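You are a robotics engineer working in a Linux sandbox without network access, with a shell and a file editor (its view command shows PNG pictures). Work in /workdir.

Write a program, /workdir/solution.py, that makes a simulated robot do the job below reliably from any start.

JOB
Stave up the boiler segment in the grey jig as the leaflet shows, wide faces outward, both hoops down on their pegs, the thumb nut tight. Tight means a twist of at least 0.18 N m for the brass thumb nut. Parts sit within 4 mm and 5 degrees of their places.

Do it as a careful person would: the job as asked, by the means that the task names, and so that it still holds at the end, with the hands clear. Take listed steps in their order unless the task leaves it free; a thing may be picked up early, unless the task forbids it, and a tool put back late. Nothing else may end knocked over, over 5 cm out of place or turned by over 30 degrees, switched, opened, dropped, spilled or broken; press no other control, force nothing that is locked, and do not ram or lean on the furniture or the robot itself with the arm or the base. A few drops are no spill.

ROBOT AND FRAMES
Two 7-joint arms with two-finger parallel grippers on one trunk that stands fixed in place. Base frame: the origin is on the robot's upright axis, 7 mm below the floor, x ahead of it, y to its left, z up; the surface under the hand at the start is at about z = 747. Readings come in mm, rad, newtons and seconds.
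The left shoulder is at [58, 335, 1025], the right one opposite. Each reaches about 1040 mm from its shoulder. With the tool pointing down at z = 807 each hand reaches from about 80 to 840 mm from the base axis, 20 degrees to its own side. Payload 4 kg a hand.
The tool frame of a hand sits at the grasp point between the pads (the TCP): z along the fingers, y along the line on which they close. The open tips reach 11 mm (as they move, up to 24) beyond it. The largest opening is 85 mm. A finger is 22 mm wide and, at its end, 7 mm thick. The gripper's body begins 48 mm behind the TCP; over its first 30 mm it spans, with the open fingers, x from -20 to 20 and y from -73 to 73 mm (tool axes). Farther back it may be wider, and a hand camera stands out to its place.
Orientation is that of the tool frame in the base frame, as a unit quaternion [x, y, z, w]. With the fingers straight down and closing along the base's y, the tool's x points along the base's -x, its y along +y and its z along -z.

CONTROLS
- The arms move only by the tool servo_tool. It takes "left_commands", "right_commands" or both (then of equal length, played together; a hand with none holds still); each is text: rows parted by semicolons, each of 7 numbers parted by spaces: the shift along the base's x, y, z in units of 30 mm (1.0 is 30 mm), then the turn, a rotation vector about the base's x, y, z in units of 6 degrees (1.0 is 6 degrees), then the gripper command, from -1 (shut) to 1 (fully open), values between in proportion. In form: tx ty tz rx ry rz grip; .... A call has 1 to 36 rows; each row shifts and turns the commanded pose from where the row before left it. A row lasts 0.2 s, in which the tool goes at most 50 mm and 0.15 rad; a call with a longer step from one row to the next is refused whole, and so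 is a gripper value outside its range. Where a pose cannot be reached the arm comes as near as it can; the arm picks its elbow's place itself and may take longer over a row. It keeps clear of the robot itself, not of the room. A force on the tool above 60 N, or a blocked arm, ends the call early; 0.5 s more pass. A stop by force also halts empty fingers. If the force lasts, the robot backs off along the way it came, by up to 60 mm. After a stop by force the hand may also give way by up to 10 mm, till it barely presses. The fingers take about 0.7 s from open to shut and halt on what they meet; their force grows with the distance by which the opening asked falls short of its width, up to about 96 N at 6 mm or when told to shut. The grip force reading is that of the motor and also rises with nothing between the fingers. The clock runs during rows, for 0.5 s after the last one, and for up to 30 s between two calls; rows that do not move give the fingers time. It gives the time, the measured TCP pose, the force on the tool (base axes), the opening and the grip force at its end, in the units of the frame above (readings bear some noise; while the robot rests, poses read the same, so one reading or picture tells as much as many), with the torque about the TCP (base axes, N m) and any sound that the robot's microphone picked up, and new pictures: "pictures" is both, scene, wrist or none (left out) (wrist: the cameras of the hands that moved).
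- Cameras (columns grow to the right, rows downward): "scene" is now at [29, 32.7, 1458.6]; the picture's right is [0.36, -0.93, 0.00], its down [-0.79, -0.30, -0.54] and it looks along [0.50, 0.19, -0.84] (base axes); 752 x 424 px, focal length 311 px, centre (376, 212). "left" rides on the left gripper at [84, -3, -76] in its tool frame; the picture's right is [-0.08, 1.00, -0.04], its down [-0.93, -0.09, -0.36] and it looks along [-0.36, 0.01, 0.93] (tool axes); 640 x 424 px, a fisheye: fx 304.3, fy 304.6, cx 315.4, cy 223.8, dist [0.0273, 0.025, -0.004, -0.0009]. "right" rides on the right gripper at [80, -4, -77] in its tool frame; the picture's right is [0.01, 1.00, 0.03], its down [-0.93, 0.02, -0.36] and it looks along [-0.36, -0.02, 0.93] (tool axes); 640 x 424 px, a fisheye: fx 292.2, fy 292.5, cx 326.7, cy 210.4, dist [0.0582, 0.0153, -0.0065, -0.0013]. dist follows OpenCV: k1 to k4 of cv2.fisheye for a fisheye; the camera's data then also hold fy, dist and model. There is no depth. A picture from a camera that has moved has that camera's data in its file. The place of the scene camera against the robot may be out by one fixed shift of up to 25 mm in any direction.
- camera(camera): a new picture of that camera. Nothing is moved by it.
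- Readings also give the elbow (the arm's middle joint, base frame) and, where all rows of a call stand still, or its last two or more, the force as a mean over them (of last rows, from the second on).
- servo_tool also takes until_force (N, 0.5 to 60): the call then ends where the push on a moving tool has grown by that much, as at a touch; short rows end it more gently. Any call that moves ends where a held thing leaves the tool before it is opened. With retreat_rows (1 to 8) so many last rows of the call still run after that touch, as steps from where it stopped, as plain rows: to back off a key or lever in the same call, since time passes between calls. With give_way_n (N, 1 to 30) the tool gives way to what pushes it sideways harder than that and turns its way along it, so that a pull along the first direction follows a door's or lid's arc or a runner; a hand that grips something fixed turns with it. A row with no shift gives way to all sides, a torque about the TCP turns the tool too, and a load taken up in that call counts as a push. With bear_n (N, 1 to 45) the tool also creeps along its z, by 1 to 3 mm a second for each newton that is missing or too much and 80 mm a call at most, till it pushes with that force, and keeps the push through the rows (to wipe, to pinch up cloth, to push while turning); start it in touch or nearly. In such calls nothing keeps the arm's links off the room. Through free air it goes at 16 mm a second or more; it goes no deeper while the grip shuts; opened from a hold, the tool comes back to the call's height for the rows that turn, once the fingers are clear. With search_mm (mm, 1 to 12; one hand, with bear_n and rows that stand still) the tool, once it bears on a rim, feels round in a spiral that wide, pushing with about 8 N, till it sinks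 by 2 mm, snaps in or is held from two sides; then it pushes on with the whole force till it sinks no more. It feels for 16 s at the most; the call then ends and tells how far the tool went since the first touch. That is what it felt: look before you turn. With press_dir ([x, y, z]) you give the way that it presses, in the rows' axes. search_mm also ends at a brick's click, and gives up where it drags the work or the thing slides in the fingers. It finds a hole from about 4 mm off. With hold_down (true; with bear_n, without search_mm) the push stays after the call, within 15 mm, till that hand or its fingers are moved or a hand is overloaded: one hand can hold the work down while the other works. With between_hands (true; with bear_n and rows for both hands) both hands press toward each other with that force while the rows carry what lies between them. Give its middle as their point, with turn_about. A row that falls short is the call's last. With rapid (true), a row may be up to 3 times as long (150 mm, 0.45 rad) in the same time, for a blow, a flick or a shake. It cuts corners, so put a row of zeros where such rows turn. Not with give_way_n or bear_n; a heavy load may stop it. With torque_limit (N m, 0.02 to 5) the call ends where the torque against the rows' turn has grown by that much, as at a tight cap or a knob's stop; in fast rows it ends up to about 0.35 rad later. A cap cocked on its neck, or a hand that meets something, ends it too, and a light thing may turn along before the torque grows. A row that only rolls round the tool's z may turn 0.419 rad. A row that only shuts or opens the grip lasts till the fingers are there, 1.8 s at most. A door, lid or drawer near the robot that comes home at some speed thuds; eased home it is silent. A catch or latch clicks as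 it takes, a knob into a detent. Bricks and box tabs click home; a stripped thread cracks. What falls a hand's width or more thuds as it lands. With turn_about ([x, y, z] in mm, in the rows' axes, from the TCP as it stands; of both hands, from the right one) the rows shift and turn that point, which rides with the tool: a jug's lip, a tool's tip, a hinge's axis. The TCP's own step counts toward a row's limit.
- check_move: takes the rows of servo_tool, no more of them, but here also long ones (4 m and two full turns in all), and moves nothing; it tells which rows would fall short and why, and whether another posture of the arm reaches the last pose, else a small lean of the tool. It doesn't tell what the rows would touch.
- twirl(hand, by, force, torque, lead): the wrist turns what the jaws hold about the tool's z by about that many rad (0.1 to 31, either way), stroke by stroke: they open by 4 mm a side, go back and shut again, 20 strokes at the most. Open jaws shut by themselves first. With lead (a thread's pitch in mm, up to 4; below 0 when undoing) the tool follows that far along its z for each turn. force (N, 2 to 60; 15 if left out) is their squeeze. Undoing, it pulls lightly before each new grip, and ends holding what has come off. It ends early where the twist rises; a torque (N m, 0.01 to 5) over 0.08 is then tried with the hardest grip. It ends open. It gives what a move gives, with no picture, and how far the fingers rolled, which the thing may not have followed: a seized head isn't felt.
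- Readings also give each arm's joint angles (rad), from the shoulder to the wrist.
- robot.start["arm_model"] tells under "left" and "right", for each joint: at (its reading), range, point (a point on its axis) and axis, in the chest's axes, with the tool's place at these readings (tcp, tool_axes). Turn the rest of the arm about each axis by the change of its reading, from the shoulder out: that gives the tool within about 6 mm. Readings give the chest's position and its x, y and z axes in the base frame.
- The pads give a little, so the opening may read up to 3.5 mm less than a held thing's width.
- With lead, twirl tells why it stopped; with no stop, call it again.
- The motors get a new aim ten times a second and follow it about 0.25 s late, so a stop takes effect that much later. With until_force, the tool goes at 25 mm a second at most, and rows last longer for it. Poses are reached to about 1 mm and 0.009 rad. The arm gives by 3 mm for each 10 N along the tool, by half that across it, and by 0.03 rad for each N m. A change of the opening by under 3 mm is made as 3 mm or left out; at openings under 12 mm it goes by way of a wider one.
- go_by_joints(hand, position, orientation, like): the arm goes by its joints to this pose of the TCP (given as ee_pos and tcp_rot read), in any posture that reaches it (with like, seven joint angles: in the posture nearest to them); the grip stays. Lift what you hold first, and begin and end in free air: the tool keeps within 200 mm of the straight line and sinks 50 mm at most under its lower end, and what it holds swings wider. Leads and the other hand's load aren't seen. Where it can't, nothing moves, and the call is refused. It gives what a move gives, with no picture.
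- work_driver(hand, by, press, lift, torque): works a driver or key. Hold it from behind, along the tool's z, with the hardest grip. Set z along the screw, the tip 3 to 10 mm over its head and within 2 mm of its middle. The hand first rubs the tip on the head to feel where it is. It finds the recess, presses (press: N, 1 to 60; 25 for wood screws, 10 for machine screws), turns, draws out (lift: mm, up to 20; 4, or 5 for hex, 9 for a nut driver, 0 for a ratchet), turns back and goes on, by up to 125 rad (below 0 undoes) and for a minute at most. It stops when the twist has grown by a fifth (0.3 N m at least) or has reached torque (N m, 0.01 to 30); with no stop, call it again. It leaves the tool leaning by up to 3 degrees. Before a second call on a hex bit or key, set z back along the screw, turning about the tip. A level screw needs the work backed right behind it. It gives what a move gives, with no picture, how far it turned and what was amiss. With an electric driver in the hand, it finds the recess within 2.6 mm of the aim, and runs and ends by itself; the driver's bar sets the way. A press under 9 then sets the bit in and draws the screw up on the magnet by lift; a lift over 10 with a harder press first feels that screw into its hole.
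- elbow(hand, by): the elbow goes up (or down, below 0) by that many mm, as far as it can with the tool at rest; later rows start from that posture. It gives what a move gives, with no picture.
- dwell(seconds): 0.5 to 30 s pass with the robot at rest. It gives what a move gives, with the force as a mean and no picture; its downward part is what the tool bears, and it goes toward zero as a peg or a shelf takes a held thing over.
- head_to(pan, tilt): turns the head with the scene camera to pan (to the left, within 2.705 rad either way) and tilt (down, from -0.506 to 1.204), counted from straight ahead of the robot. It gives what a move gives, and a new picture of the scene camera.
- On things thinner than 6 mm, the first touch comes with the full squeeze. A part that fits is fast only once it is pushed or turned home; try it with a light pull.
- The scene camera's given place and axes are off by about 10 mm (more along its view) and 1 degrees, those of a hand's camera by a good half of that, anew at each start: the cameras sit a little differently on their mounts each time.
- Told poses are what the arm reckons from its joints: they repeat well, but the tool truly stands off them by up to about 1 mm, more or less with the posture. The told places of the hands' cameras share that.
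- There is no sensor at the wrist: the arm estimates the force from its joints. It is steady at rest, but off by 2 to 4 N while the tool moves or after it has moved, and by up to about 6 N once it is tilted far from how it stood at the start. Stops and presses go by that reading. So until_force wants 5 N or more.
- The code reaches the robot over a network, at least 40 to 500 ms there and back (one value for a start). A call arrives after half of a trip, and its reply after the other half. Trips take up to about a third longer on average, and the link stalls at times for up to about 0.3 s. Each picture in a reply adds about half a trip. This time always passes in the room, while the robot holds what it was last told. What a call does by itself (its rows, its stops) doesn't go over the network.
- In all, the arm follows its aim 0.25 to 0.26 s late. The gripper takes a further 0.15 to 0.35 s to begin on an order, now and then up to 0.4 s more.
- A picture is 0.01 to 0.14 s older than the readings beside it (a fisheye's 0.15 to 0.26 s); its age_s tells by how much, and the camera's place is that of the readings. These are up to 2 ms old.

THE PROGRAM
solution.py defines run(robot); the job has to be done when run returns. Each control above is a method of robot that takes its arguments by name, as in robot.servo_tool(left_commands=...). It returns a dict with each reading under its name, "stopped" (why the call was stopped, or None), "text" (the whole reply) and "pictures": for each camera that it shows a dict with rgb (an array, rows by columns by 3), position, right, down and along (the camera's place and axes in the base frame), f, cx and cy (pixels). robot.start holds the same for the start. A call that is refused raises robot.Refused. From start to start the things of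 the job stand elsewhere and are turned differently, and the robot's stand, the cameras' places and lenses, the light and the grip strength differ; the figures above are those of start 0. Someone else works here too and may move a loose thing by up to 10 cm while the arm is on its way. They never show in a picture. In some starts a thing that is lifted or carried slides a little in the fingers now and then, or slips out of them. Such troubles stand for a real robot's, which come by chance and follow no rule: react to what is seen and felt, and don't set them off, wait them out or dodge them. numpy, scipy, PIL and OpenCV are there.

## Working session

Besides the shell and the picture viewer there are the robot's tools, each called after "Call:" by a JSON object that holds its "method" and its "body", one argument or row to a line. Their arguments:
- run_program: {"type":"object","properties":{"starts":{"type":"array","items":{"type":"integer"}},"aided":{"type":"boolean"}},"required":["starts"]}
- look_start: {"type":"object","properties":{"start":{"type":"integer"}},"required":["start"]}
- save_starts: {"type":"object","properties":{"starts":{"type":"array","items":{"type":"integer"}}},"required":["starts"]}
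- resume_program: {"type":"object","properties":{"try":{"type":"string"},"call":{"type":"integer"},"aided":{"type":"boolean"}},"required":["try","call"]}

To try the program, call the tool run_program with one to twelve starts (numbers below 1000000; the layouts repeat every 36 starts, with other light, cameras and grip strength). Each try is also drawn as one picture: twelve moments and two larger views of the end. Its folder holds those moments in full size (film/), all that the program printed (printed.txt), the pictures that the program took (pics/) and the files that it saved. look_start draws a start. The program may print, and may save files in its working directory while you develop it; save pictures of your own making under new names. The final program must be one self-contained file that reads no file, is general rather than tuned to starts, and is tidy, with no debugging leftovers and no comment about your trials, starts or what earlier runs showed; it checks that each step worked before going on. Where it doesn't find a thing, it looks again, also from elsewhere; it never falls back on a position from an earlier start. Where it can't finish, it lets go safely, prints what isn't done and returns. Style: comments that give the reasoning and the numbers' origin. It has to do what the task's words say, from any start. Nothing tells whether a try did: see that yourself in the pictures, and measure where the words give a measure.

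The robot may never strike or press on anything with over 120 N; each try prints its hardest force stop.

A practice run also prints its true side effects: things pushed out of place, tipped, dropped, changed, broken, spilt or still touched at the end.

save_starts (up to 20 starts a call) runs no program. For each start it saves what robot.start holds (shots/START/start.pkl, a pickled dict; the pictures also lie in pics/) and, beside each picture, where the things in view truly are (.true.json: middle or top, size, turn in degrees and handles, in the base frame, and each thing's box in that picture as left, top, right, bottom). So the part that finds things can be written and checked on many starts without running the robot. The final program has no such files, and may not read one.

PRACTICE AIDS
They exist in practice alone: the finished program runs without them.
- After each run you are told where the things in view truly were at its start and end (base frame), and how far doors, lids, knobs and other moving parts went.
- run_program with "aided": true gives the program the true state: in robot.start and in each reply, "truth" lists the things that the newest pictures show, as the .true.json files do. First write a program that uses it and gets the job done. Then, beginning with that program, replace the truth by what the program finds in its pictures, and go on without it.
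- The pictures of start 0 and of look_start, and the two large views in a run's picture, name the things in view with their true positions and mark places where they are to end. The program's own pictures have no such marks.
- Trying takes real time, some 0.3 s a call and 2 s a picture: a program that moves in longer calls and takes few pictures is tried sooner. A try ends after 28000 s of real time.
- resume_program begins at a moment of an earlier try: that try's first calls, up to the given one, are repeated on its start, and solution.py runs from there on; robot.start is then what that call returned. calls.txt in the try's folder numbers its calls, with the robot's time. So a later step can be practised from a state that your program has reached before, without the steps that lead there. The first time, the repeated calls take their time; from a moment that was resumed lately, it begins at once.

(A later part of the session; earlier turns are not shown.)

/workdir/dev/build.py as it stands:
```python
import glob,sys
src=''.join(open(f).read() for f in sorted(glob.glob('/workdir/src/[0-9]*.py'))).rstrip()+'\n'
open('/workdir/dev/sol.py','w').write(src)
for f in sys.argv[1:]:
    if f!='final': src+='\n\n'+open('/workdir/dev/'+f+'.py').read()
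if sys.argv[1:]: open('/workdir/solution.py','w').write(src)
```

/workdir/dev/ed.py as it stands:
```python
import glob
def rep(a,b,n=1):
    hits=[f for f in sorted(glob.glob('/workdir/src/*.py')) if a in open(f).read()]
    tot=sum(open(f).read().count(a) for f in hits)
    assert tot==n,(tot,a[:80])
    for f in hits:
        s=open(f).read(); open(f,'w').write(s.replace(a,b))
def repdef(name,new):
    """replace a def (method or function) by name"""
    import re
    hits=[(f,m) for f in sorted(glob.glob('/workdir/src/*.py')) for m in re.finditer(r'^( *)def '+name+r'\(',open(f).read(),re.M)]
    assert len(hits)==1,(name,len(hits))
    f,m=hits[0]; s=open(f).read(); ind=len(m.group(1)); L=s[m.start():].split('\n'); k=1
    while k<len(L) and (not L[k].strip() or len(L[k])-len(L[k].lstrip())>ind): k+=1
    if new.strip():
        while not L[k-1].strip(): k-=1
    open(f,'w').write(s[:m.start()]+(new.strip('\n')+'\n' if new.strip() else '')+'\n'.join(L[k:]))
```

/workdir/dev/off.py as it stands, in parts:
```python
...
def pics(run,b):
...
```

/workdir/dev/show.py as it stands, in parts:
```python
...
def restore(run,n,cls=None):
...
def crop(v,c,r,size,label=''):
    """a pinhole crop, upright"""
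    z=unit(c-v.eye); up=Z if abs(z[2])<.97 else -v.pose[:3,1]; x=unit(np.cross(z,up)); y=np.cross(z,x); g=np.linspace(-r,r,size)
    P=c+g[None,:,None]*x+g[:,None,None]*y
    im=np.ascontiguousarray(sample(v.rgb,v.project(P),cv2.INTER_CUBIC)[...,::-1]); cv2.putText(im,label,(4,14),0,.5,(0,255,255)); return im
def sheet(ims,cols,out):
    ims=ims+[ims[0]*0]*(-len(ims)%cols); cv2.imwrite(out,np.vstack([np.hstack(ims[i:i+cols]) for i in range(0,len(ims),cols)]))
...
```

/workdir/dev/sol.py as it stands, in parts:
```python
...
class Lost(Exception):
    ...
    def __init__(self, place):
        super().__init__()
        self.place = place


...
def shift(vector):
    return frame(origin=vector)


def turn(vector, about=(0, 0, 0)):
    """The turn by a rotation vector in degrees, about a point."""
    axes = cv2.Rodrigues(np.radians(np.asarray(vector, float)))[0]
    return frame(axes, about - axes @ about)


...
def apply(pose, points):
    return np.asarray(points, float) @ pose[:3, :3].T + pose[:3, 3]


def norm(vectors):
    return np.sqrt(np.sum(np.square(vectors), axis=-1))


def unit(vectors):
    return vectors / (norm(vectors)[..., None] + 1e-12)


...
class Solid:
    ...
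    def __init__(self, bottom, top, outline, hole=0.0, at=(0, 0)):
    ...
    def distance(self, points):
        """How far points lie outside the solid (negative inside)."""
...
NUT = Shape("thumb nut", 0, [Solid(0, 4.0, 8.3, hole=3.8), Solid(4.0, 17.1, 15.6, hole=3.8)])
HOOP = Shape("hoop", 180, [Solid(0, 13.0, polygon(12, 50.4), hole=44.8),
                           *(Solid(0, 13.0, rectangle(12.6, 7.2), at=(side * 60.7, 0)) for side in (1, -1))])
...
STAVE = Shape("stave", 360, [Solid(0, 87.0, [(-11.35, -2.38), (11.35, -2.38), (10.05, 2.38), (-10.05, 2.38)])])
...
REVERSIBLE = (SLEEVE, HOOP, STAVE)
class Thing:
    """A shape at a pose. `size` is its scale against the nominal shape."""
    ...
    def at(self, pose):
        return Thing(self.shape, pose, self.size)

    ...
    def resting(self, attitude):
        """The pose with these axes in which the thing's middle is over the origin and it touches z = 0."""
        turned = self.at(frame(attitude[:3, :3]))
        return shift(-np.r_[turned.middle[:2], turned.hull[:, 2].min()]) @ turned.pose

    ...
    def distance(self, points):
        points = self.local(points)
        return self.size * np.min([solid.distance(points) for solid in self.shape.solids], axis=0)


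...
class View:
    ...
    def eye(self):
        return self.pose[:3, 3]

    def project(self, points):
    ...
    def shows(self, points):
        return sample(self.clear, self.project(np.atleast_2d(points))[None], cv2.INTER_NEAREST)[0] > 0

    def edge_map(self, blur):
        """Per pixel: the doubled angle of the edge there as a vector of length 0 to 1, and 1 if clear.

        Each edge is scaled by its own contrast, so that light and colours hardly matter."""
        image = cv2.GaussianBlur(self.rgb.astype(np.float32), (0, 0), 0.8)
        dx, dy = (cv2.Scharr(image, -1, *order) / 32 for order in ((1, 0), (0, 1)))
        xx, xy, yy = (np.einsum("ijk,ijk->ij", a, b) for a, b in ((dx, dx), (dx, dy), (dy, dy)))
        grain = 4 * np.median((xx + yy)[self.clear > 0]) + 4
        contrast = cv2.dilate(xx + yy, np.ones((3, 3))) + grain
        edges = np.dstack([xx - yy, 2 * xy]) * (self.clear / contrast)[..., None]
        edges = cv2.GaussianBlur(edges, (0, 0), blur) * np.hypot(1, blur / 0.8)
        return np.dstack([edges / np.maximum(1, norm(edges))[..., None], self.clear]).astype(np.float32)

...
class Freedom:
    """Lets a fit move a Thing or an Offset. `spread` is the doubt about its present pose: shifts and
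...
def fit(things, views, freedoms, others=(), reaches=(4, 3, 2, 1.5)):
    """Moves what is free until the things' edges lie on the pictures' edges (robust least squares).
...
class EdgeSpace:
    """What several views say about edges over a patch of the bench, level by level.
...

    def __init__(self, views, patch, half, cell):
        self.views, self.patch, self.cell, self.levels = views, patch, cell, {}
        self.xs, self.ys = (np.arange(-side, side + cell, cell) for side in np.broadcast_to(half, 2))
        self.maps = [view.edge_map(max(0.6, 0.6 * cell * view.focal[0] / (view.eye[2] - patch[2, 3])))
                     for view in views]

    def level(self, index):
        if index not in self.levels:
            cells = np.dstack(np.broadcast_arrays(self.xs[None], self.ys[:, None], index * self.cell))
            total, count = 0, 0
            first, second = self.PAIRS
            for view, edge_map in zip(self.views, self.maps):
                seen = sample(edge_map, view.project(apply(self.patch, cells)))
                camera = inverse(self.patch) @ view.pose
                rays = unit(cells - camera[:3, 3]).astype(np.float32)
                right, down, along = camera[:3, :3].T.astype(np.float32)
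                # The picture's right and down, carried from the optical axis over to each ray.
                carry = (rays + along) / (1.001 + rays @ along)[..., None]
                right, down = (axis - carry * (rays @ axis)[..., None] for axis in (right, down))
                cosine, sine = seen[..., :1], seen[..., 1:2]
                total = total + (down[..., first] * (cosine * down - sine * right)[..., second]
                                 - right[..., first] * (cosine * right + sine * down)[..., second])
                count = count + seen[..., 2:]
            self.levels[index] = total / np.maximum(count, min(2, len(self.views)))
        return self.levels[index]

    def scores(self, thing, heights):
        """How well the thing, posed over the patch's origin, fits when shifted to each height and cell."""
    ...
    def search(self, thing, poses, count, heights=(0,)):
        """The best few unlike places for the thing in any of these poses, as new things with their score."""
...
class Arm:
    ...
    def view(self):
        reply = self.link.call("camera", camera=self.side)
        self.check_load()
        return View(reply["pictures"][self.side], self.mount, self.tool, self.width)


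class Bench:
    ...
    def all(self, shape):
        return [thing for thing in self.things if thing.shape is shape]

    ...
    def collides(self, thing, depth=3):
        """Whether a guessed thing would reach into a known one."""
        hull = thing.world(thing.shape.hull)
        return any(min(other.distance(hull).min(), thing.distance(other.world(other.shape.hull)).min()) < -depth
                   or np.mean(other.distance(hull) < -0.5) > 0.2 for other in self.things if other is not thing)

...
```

Call:
{"method": "run_program", "body": {
  "starts": [9,11,13,26,31],
  "aided": true
}}

```text
start 9: the program ran to its end; ended at 634 s after 353 calls; force stops 0; side effects: pk stick tipped; pk stick was pushed out of place; picture: runs/015_start9/film.png
truly, at the start (base frame, mm): bossed former middle [658.0, 217.0, 749.0], turned 144.0 degrees; bossed former middle [353.0, -59.0, 749.0], turned -36.0 degrees; long spacer sleeve middle [712.0, 256.0, 763.0], turned 100.0 degrees; bevelled stave middle [739.0, 157.0, 785.0], turned -141.0 degrees; bevelled stave middle [712.0, 135.0, 785.0], turned -141.0 degrees; bevelled stave middle [685.0, 114.0, 785.0], turned -141.0 degrees; bevelled stave middle [765.0, 125.0, 785.0], turned -141.0 degrees; bevelled stave middle [739.0, 103.0, 785.0], turned -141.0 degrees; bevelled stave middle [712.0, 81.0, 785.0], turned -141.0 degrees; bevelled stave middle [463.0, -68.0, 785.0], turned -141.0 degrees; bevelled stave middle [436.0, -90.0, 785.0], turned -141.0 degrees; bevelled stave middle [410.0, -112.0, 785.0], turned -141.0 degrees; bevelled stave middle [490.0, -101.0, 785.0], turned -141.0 degrees; bevelled stave middle [463.0, -122.0, 785.0], turned -141.0 degrees; bevelled stave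 middle [436.0, -144.0, 785.0], turned -141.0 degrees; clamping hoop middle [771.0, -18.0, 744.0], turned 60.0 degrees
truly, at the end (base frame, mm): bossed former middle [594.0, -1.0, 763.0], turned 142.0 degrees; bossed former middle [375.0, 9.0, 749.0], turned -29.0 degrees; long spacer sleeve middle [715.0, 327.0, 749.0], turned -14.0 degrees; bevelled stave middle [739.0, 157.0, 785.0], turned -141.0 degrees; bevelled stave middle [703.0, 199.0, 739.0], turned 174.0 degrees; bevelled stave middle [627.0, 25.0, 794.0], turned 129.0 degrees; bevelled stave middle [765.0, 125.0, 785.0], turned -141.0 degrees; bevelled stave middle [739.0, 103.0, 785.0], turned -141.0 degrees; bevelled stave middle [693.0, 48.0, 739.0], turned 56.0 degrees; bevelled stave middle [470.0, 12.0, 739.0], turned -157.0 degrees; bevelled stave middle [517.0, 1.0, 753.0], turned -31.0 degrees; bevelled stave middle [433.0, 35.0, 744.0], turned 5.0 degrees; bevelled stave middle [608.0, 38.0, 794.0], turned 159.0 degrees; bevelled stave middle [460.0, -12.0, 743.0], turned 68.0 degrees; bevelled stave middle [587.0, 39.0, 794.0], turned -171.0 degrees; clamping hoop middle [771.0, -18.0, 744.0], turned 60.0 degrees

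start 11: the program ran to its end; ended at 579 s after 342 calls; force stops 0; side effects: bs spacer on the floor; bs nut on the floor; bs former was dropped, not set down; picture: runs/015_start11/film.png
truly, at the start (base frame, mm): bossed former middle [616.0, 261.0, 756.0], turned -81.0 degrees; bossed former middle [328.0, -12.0, 756.0], turned 155.0 degrees; long spacer sleeve middle [357.0, -83.0, 770.0], turned 155.0 degrees; bevelled stave middle [711.0, 258.0, 791.0], turned -133.0 degrees; bevelled stave middle [688.0, 233.0, 791.0], turned -133.0 degrees; bevelled stave middle [664.0, 208.0, 791.0], turned -133.0 degrees; bevelled stave middle [741.0, 230.0, 791.0], turned -133.0 degrees; bevelled stave middle [718.0, 205.0, 791.0], turned -133.0 degrees; bevelled stave middle [695.0, 180.0, 791.0], turned -133.0 degrees; bevelled stave middle [469.0, -4.0, 791.0], turned -133.0 degrees; bevelled stave middle [446.0, -29.0, 791.0], turned -133.0 degrees; bevelled stave middle [423.0, -54.0, 791.0], turned -133.0 degrees; bevelled stave middle [500.0, -32.0, 791.0], turned -133.0 degrees; bevelled stave middle [477.0, -57.0, 791.0], turned -133.0 degrees; bevelled stave middle [454.0, -82.0, 791.0], turned -133.0 degrees; clamping hoop middle [788.0, 119.0, 751.0], turned -151.0 degrees
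truly, at the end (base frame, mm): bossed former middle [589.0, 81.0, 770.0], turned -81.0 degrees; bossed former middle [357.0, -4.0, 756.0], turned 161.0 degrees; bevelled stave middle [711.0, 258.0, 791.0], turned -133.0 degrees; bevelled stave middle [688.0, 233.0, 791.0], turned -133.0 degrees; bevelled stave middle [610.0, 233.0, 746.0], turned -104.0 degrees; bevelled stave middle [741.0, 230.0, 791.0], turned -133.0 degrees; bevelled stave middle [781.0, 192.0, 746.0], turned -93.0 degrees; bevelled stave middle [695.0, 179.0, 791.0], turned -133.0 degrees; bevelled stave middle [577.0, 121.0, 801.0], turned -162.0 degrees; bevelled stave middle [517.0, 66.0, 760.0], turned -16.0 degrees; bevelled stave middle [618.0, 111.0, 801.0], turned 137.0 degrees; bevelled stave middle [472.0, 3.0, 761.0], turned -143.0 degrees; bevelled stave middle [599.0, 122.0, 801.0], turned 167.0 degrees; bevelled stave middle [529.0, -102.0, 756.0], turned -73.0 degrees; clamping hoop middle [788.0, 119.0, 751.0], turned -151.0 degrees; clamping hoop middle [556.0, -94.0, 751.0], turned -133.0 degrees

start 13: the program ran to its end; ended at 562 s after 336 calls; force stops 0; side effects: bs former on the floor; bs spacer was dropped, not set down; picture: runs/015_start13/film.png
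truly, at the start (base frame, mm): bossed former middle [658.0, 191.0, 755.0], turned -145.0 degrees; bossed former middle [394.0, -25.0, 755.0], turned 172.0 degrees; long spacer sleeve middle [709.0, -156.0, 768.0], turned 143.0 degrees; bevelled stave middle [704.0, 121.0, 789.0], turned -136.0 degrees; bevelled stave middle [679.0, 98.0, 789.0], turned -136.0 degrees; bevelled stave middle [655.0, 75.0, 789.0], turned -136.0 degrees; bevelled stave middle [732.0, 91.0, 789.0], turned -136.0 degrees; bevelled stave middle [708.0, 68.0, 789.0], turned -136.0 degrees; bevelled stave middle [684.0, 45.0, 789.0], turned -136.0 degrees; bevelled stave middle [447.0, -125.0, 789.0], turned -136.0 degrees; bevelled stave middle [422.0, -149.0, 789.0], turned -136.0 degrees; bevelled stave middle [398.0, -172.0, 789.0], turned -136.0 degrees; bevelled stave middle [475.0, -155.0, 789.0], turned -136.0 degrees; bevelled stave middle [451.0, -178.0, 789.0], turned -136.0 degrees; bevelled stave middle [427.0, -201.0, 789.0], turned -136.0 degrees; clamping hoop middle [791.0, -23.0, 749.0], turned -128.0 degrees
truly, at the end (base frame, mm):

start 26: the program ran to its end; ended at 594 s after 334 calls; force stops 0; side effects: bs nut on the floor; bs spacer was dropped, not set down; picture: runs/015_start26/film.png
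truly, at the start (base frame, mm): bossed former middle [652.0, 380.0, 752.0], turned -48.0 degrees; bossed former middle [488.0, 167.0, 752.0], turned -156.0 degrees; long spacer sleeve middle [561.0, 310.0, 766.0], turned -48.0 degrees; bevelled stave middle [733.0, 312.0, 788.0], turned -129.0 degrees; bevelled stave middle [711.0, 284.0, 788.0], turned -129.0 degrees; bevelled stave middle [689.0, 256.0, 788.0], turned -129.0 degrees; bevelled stave middle [768.0, 285.0, 788.0], turned -129.0 degrees; bevelled stave middle [745.0, 257.0, 788.0], turned -129.0 degrees; bevelled stave middle [723.0, 229.0, 788.0], turned -129.0 degrees; bevelled stave middle [511.0, 34.0, 788.0], turned -129.0 degrees; bevelled stave middle [488.0, 7.0, 788.0], turned -129.0 degrees; bevelled stave middle [466.0, -21.0, 788.0], turned -129.0 degrees; bevelled stave middle [545.0, 7.0, 788.0], turned -129.0 degrees; bevelled stave middle [522.0, -21.0, 788.0], turned -129.0 degrees; bevelled stave middle [500.0, -49.0, 788.0], turned -129.0 degrees; clamping hoop middle [806.0, 186.0, 746.0], turned -157.0 degrees
truly, at the end (base frame, mm): bossed former middle [624.0, 125.0, 766.0], turned -78.0 degrees; bossed former middle [563.0, 351.0, 752.0], turned -154.0 degrees; long spacer sleeve middle [650.0, 276.0, 752.0], turned -57.0 degrees; bevelled stave middle [733.0, 312.0, 788.0], turned -129.0 degrees; bevelled stave middle [671.0, 319.0, 750.0], turned -129.0 degrees; bevelled stave middle [625.0, 204.0, 755.0], turned -69.0 degrees; bevelled stave middle [768.0, 285.0, 788.0], turned -129.0 degrees; bevelled stave middle [745.0, 257.0, 788.0], turned -129.0 degrees; bevelled stave middle [651.0, 159.0, 798.0], turned 141.0 degrees; bevelled stave middle [452.0, 89.0,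 741.0], turned -143.0 degrees; bevelled stave middle [400.0, 11.0, 741.0], turned 9.0 degrees; bevelled stave middle [609.0, 166.0, 798.0], turned -159.0 degrees; bevelled stave middle [553.0, 55.0, 746.0], turned -136.0 degrees; bevelled stave middle [631.0, 168.0, 798.0], turned 173.0 degrees; bevelled stave middle [530.0, 64.0, 741.0], turned 50.0 degrees; clamping hoop middle [800.0, 189.0, 746.0], turned -159.0 degrees

start 31: the program ran to its end; ended at 614 s after 338 calls; force stops 0; side effects: bs stave was dropped, not set down; picture: runs/015_start31/film.png
truly, at the start (base frame, mm): bossed former middle [326.0, -13.0, 747.0], turned 111.0 degrees; bossed former middle [343.0, -170.0, 747.0], turned -105.0 degrees; long spacer sleeve middle [599.0, 12.0, 760.0], turned 0.0 degrees; bevelled stave middle [413.0, 227.0, 782.0], turned -86.0 degrees; bevelled stave middle [415.0, 193.0, 782.0], turned -86.0 degrees; bevelled stave middle [418.0, 158.0, 782.0], turned -86.0 degrees; bevelled stave middle [455.0, 230.0, 782.0], turned -86.0 degrees; bevelled stave middle [457.0, 196.0, 782.0], turned -86.0 degrees; bevelled stave middle [460.0, 161.0, 782.0], turned -86.0 degrees; bevelled stave middle [439.0, -128.0, 782.0], turned -86.0 degrees; bevelled stave middle [442.0, -162.0, 782.0], turned -86.0 degrees; bevelled stave middle [444.0, -197.0, 782.0], turned -86.0 degrees; bevelled stave middle [481.0, -125.0, 782.0], turned -86.0 degrees; bevelled stave middle [484.0, -159.0, 782.0], turned -86.0 degrees; bevelled stave middle [486.0, -194.0, 782.0], turned -86.0 degrees; clamping hoop middle [549.0, 197.0, 741.0], turned -96.0 degrees
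truly, at the end (base frame, mm): bossed former middle [459.0, 17.0, 760.0], turned 142.0 degrees; bossed former middle [386.0, -98.0, 754.0], turned -86.0 degrees; long spacer sleeve middle [622.0, -137.0, 747.0], turned -144.0 degrees; bevelled stave middle [413.0, 227.0, 782.0], turned -86.0 degrees; bevelled stave middle [415.0, 193.0, 782.0], turned -86.0 degrees; bevelled stave middle [477.0, 118.0, 737.0], turned -85.0 degrees; bevelled stave middle [436.0, 52.0, 792.0], turned -146.0 degrees; bevelled stave middle [456.0, 60.0, 792.0], turned -176.0 degrees; bevelled stave middle [458.0, 161.0, 782.0], turned -86.0 degrees; bevelled stave middle [421.0, 36.0, 792.0], turned -116.0 degrees; bevelled stave middle [420.0, -42.0, 750.0], turned 44.0 degrees; bevelled stave middle [450.0, -101.0, 750.0], turned -50.0 degrees; bevelled stave middle [492.0, -70.0, 743.0], turned -86.0 degrees; bevelled stave middle [515.0, -109.0, 737.0], turned -7.0 degrees; bevelled stave middle [582.0, -76.0, 737.0], turned 79.0 degrees; clamping hoop middle [549.0, 197.0, 741.0], turned -96.0 degrees
```

```bash
cd /workdir/dev; cat > cases.py <<'E'
from show import *
KEY={'stave':'stave','sleeve':'sleeve','thumb nut':'nut','former':'former','hoop':'hoop'}
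def cases(run):
    out=[]; seen=[]
    for c in pickle.load(open(f'/workdir/runs/{run}/cases.pkl','rb')):
        b=restore(run,c['n0']); T=[t for tr in c['truth'] if tr for t in (tr['things'] if isinstance(tr,dict) else tr) if KEY[c['name']] in t['name']]
        T=[t for t in T if all(norm(k.middle-t['centre'])>6 for k in b.things) and all(norm(np.array(s)-t['centre'])>5 for s in seen)]
        c['t']=T[-1] if T else None; c['run']=run; c['many']=len({tuple(np.array(t['centre'])//8) for t in T})>1
        seen+=[t['centre'] for t in T]; out.append(c)
    return out
ALL=[c for k in (9,11,13,26,31) for c in cases(f'015_start{k}')]
if __name__=='__main__':
    ims=[]
    for i,c in enumerate(ALL):
        if not c['t']: print(i,c['name'],'none'); continue
        b=restore(c['run'],c['n0']); P=pics(c['run'],b); p=np.array(c['t']['centre']); vs=[P[n]() for n in c['ns']]
        v=max(vs,key=lambda v:v.shows(p+np.array([[0,0,0],[30,0,0],[-30,0,0],[0,30,0],[0,-30,0]])).mean()+unit(v.eye-p)[2])
        ims.append(crop(v,p,75,200,'%d t%d d%d%s'%(i,c['t']['tilt'],norm((p-c['place'])[:2]),'?'*c['many'])))
    sheet(ims,8,'/tmp/a.png')
E
python3 cases.py
```

```text
7 thumb nut none
9 hoop none
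17 thumb nut none
19 hoop none
27 thumb nut none
28 former none
29 hoop none
37 thumb nut none
47 thumb nut none
49 hoop none
```

View /tmp/a.png

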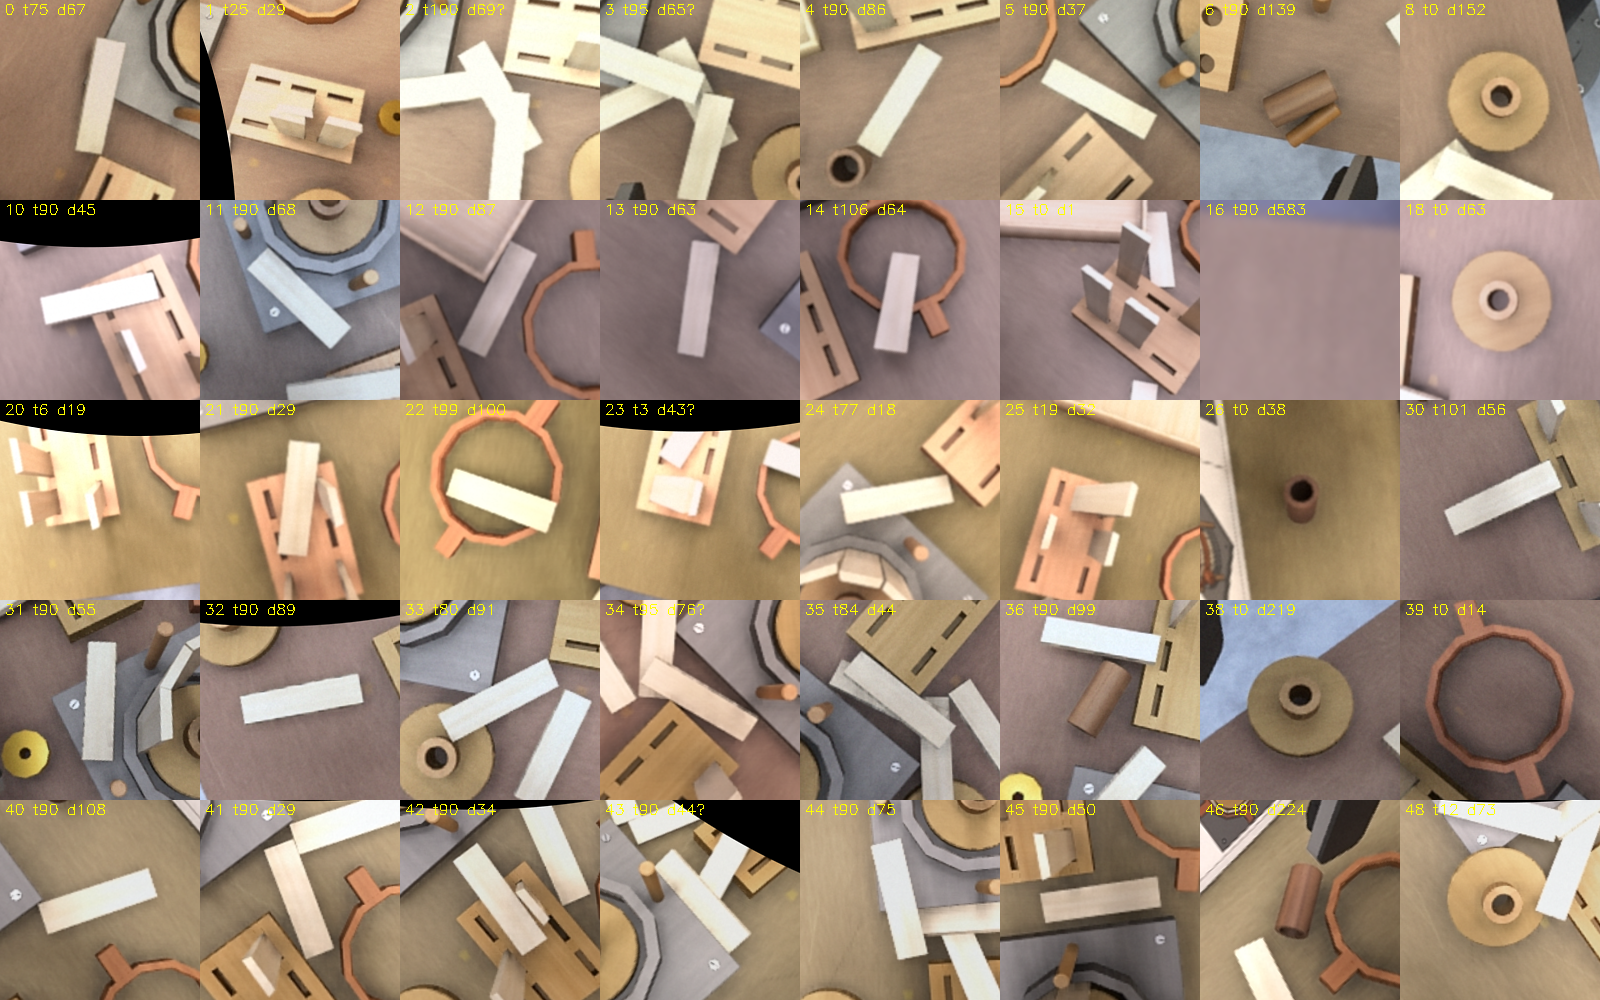

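```bash
cd /workdir/dev; python3 - <<'E'
from ed import *
rep('''    def edge_map(self, blur):
        """Per pixel: the doubled angle of the edge there as a vector of length 0 to 1, and 1 if clear.

        Each edge is scaled by its own contrast, so that light and colours hardly matter."""
''','''    def edge_map(self, blur, known):
        """Per pixel: the doubled angle of the edge there as a vector of length 0 to 1, and 1 if clear.

        Each edge is scaled by its own contrast, so that light and colours hardly matter. The edges of
        the known things are left out."""
''')
rep('''        edges = cv2.GaussianBlur(edges, (0, 0), blur)''','''        for thing in known:
            points, tangents = thing.edges(self.eye, known)
            dashes = self.project(np.stack([points - 4 * tangents, points + 4 * tangents], 1))
            cv2.polylines(edges, list(np.rint(dashes).astype(np.int32)), False, (0, 0), 3)
        edges = cv2.GaussianBlur(edges, (0, 0), blur)''')
rep('''    def __init__(self, views, patch, half, cell):
        self.views, self.patch, self.cell, self.levels = views, patch, cell, {}''','''    def __init__(self, views, patch, half, cell, known=()):
        self.views, self.patch, self.cell, self.known, self.levels = views, patch, cell, known, {}''')
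rep('(view.eye[2] - patch[2, 3])))','(view.eye[2] - patch[2, 3])), known)')
rep('''            self.levels[index] = total / np.maximum(count, min(2, len(self.views)))
''','''            self.levels[index] = total / np.maximum(count, min(2, len(self.views)))
            for thing in self.known:
                self.levels[index][thing.distance(apply(self.patch, cells)) < -self.cell] = (-1, -1, -1, 0, 0, 0)
''')
E
python3 build.py; cat > t_fall.py <<'E'
from cases import *
def tumbled(thing):
    shape=thing.shape; step=7.5 if shape is STAVE else 10 if shape is not NUT else 15
    spins={STAVE:(0,45,90,135),HOOP:range(0,180,10)}.get(shape,[0])
    out=[]
    for tilt in np.arange(0,(90 if shape in REVERSIBLE else 180)+1,step):
        n=max(1+10*(shape is STAVE),round(360/step*np.sin(np.radians(tilt))))
        out+=[thing.resting(turn(Z*way)@turn(Y*tilt)@turn(Z*spin)) for way in np.arange(n)*360/n for spin in spins]
    return out
def one(i):
    c=ALL[i]
    if not c['t'] or i==16: return ''
    run=c['run']; b=restore(run,c['n0']); P=pics(run,b); vs=[P[n]() for n in c['ns'][:5]]; old=[P[n]() for n in sorted(P)[:14]]
    t=Thing(SH[c['name']],np.eye(4),b.size); t0=time.time(); tr=np.array(c['t']['centre'])-Z
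    others=[np.array(x['centre']) for tt in c['truth'] for x in (tt['things'] if isinstance(tt,dict) else tt) if norm(tr-x['centre'])>5 and x['tilt']>8]
    sp=EdgeSpace(vs,shift(c['place']),170,3,b.things); G=sp.search(t,tumbled(t),40,(0,6,14,25)); R=[]
    for k,g in enumerate(G):
        s=g.support
        for _ in range(2): fit([g],vs,[Freedom(g,3,8)],b.things)
        o=g.at(g.pose); ov=sorted([v for v in old if v.shows(g.middle)[0]],key=lambda v:norm(v.eye-g.middle))[:4]
        if ov: fit([o],ov,[Freedom(o,.5,1)],b.things,(2,1.5))
        R.append((k,round(float(s),2),round(float(g.support),2),round(float(o.support),2),b.collides(g),round(norm(g.middle-tr)),min([norm(g.middle-x) for x in others]+[99])<45))
    T=sorted([r for r in R if r[5]<4],key=lambda r:-r[2]); F=sorted([r for r in R if r[5]>=4 and not r[4] and not r[6]],key=lambda r:-r[2])
    return f"{i} {c['name'][:5]} t{c['t']['tilt']} first {min([r[0] for r in T]+[99])} true {[r[:5] for r in T[:1]]} false {[r[:4]+r[5:6] for r in F[:2]]} {round(time.time()-t0)}s\n"
if __name__=='__main__':
    from multiprocessing import Pool
    cv2.setNumThreads(1)
    with Pool(2) as p:
        for s in p.imap(one,eval(sys.argv[1])): print(s,end='',flush=True)
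E
OMP_NUM_THREADS=1 OPENBLAS_NUM_THREADS=1 python3 t_fall.py 'range(50)'
```

```text
0 stave t75 first 0 true [(1, 0.51, 0.8, 0.08, False)] false [(4, 0.42, 0.52, 0.08, 20), (12, 0.38, 0.45, 0.32, 94)] 12s
1 stave t25 first 99 true [] false [(7, 0.44, 0.52, 0.38, 123), (11, 0.41, 0.51, 0.24, 108)] 13s
2 stave t100 first 99 true [] false [(12, 0.4, 0.46, 0.25, 113), (10, 0.41, 0.42, 0.29, 116)] 12s
3 stave t95 first 99 true [] false [(5, 0.38, 0.47, 0.29, 117), (8, 0.37, 0.44, 0.39, 113)] 12s
4 stave t90 first 0 true [(0, 0.7, 0.78, 0.07, False)] false [(16, 0.53, 0.61, 0.67, 105), (27, 0.49, 0.57, 0.49, 132)] 12s
5 stave t90 first 2 true [(2, 0.66, 0.79, 0.03, False)] false [(35, 0.53, 0.58, 0.6, 206), (8, 0.61, 0.54, 0.38, 219)] 11s
6 sleev t90 first 99 true [] false [(11, 0.29, 0.46, 0.44, 151), (17, 0.28, 0.45, 0.11, 15)] 7s
8 forme t0 first 99 true [] false [(38, 0.23, 0.27, 0.22, 118), (10, 0.26, 0.24, 0.05, 36)] 9s
10 stave t90 first 0 true [(18, 0.41, 0.8, 0.12, False)] false [(3, 0.53, 0.59, 0.37, 247), (39, 0.36, 0.55, 0.08, 4)] 13s
11 stave t90 first 2 true [(2, 0.56, 0.68, 0.1, False)] false [(4, 0.5, 0.55, 0.07, 4), (18, 0.37, 0.52, 0.32, 245)] 13s
12 stave t90 first 99 true [] false [(0, 0.67, 0.74, 0.58, 59), (7, 0.61, 0.64, 0.12, 4)] 13s
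13 stave t90 first 0 true [(29, 0.49, 0.76, 0.09, False)] false [(33, 0.47, 0.58, 0.53, 189), (34, 0.47, 0.53, 0.3, 181)] 12s
14 stave t106 first 11 true [(11, 0.53, 0.59, 0.12, False)] false [(20, 0.44, 0.57, 0.04, 148), (15, 0.48, 0.54, 0.1, 4)] 12s
15 stave t0 first 99 true [] false [(3, 0.6, 0.68, 0.54, 93), (6, 0.57, 0.65, 0.56, 118)] 12s
18 forme t0 first 0 true [(0, 0.75, 0.79, 0.09, False)] false [(5, 0.53, 0.44, 0.06, 8), (7, 0.51, 0.43, 0.1, 4)] 9s
20 stave t6 first 99 true [] false [(27, 0.41, 0.36, 0.04, 196), (12, 0.5, 0.35, 0.09, 133)] 12s
21 stave t90 first 99 true [] false [(0, 0.65, 0.63, 0.09, 5), (1, 0.65, 0.62, 0.08, 5)] 13s
22 stave t99 first 6 true [(6, 0.52, 0.54, 0.07, False)] false [(37, 0.4, 0.6, 0.09, 6), (33, 0.41, 0.51, 0.2, 126)] 12s
23 stave t3 first 99 true [] false [(23, 0.5, 0.41, 0.18, 132), (4, 0.58, 0.36, 0.18, 138)] 11s
24 stave t77 first 0 true [(20, 0.42, 0.64, 0.06, False)] false [(24, 0.4, 0.63, 0.05, 5), (4, 0.52, 0.53, 0.22, 201)] 12s
25 stave t19 first 99 true [] false [(16, 0.64, 0.57, 0.38, 94), (36, 0.59, 0.55, 0.52, 117)] 10s
26 sleev t0 first 0 true [(0, 0.56, 0.77, 0.27, False)] false [(20, 0.39, 0.48, 0.37, 124), (21, 0.38, 0.48, 0.22, 119)] 5s
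30 stave t101 first 3 true [(3, 0.64, 0.85, 0.14, False)] false [(9, 0.62, 0.85, 0.47, 165), (6, 0.63, 0.84, 0.51, 110)] 11s
31 stave t90 first 6 true [(6, 0.55, 0.8, 0.08, False)] false [(5, 0.55, 0.57, 0.3, 207), (11, 0.54, 0.57, 0.26, 214)] 12s
32 stave t90 first 0 true [(0, 0.69, 0.76, 0.02, False)] false [(5, 0.38, 0.38, 0.29, 97), (6, 0.38, 0.38, 0.29, 97)] 12s
33 stave t80 first 2 true [(6, 0.42, 0.59, 0.06, False)] false [(12, 0.34, 0.4, 0.09, 21), (8, 0.36, 0.38, 0.13, 173)] 11s
34 stave t95 first 3 true [(3, 0.62, 0.76, 0.05, False)] false [(29, 0.38, 0.45, 0.28, 85), (31, 0.38, 0.42, 0.27, 84)] 10s
35 stave t84 first 3 true [(3, 0.51, 0.9, 0.18, False)] false [(17, 0.4, 0.59, 0.18, 254), (24, 0.38, 0.43, 0.18, 254)] 10s
36 sleev t90 first 0 true [(3, 0.44, 0.71, 0.02, False)] false [(4, 0.39, 0.5, 0.16, 27), (30, 0.29, 0.5, 0.06, 23)] 6s
38 forme t0 first 99 true [] false [(8, 0.27, 0.42, 0.07, 390), (5, 0.3, 0.39, 0.08, 384)] 8s
39 hoop t0 first 0 true [(0, 0.74, 0.81, 0.34, False)] false [(6, 0.42, 0.53, 0.32, 4), (16, 0.37, 0.52, 0.25, 128)] 52s
40 stave t90 first 0 true [(4, 0.48, 0.66, 0.02, False)] false [(8, 0.44, 0.58, 0.02, 5), (19, 0.39, 0.49, 0.27, 76)] 10s
41 stave t90 first 2 true [(16, 0.39, 0.63, 0.08, False)] false [(10, 0.42, 0.46, 0.46, 66), (8, 0.42, 0.44, 0.41, 66)] 10s
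42 stave t90 first 99 true [] false [(22, 0.37, 0.68, 0.09, 4), (4, 0.53, 0.67, 0.09, 4)] 10s
43 stave t90 first 4 true [(5, 0.55, 0.93, 0.15, False)] false [(11, 0.43, 0.4, 0.25, 210), (24, 0.39, 0.4, 0.19, 216)] 10s
44 stave t90 first 4 true [(4, 0.56, 0.68, 0.05, False)] false [(37, 0.37, 0.28, 0.04, 159)] 9s
45 stave t90 first 0 true [(0, 0.64, 0.7, 0.02, False)] false [(2, 0.5, 0.7, 0.02, 4), (21, 0.34, 0.42, 0.27, 84)] 10s
46 sleev t90 first 99 true [] false [(17, 0.27, 0.34, 0.13, 286), (20, 0.26, 0.32, 0.14, 276)] 5s
48 forme t12 first 0 true [(0, 0.5, 0.77, 0.05, False)] false [(12, 0.3, 0.39, 0.06, 10), (9, 0.33, 0.38, 0.05, 12)] 8s
```

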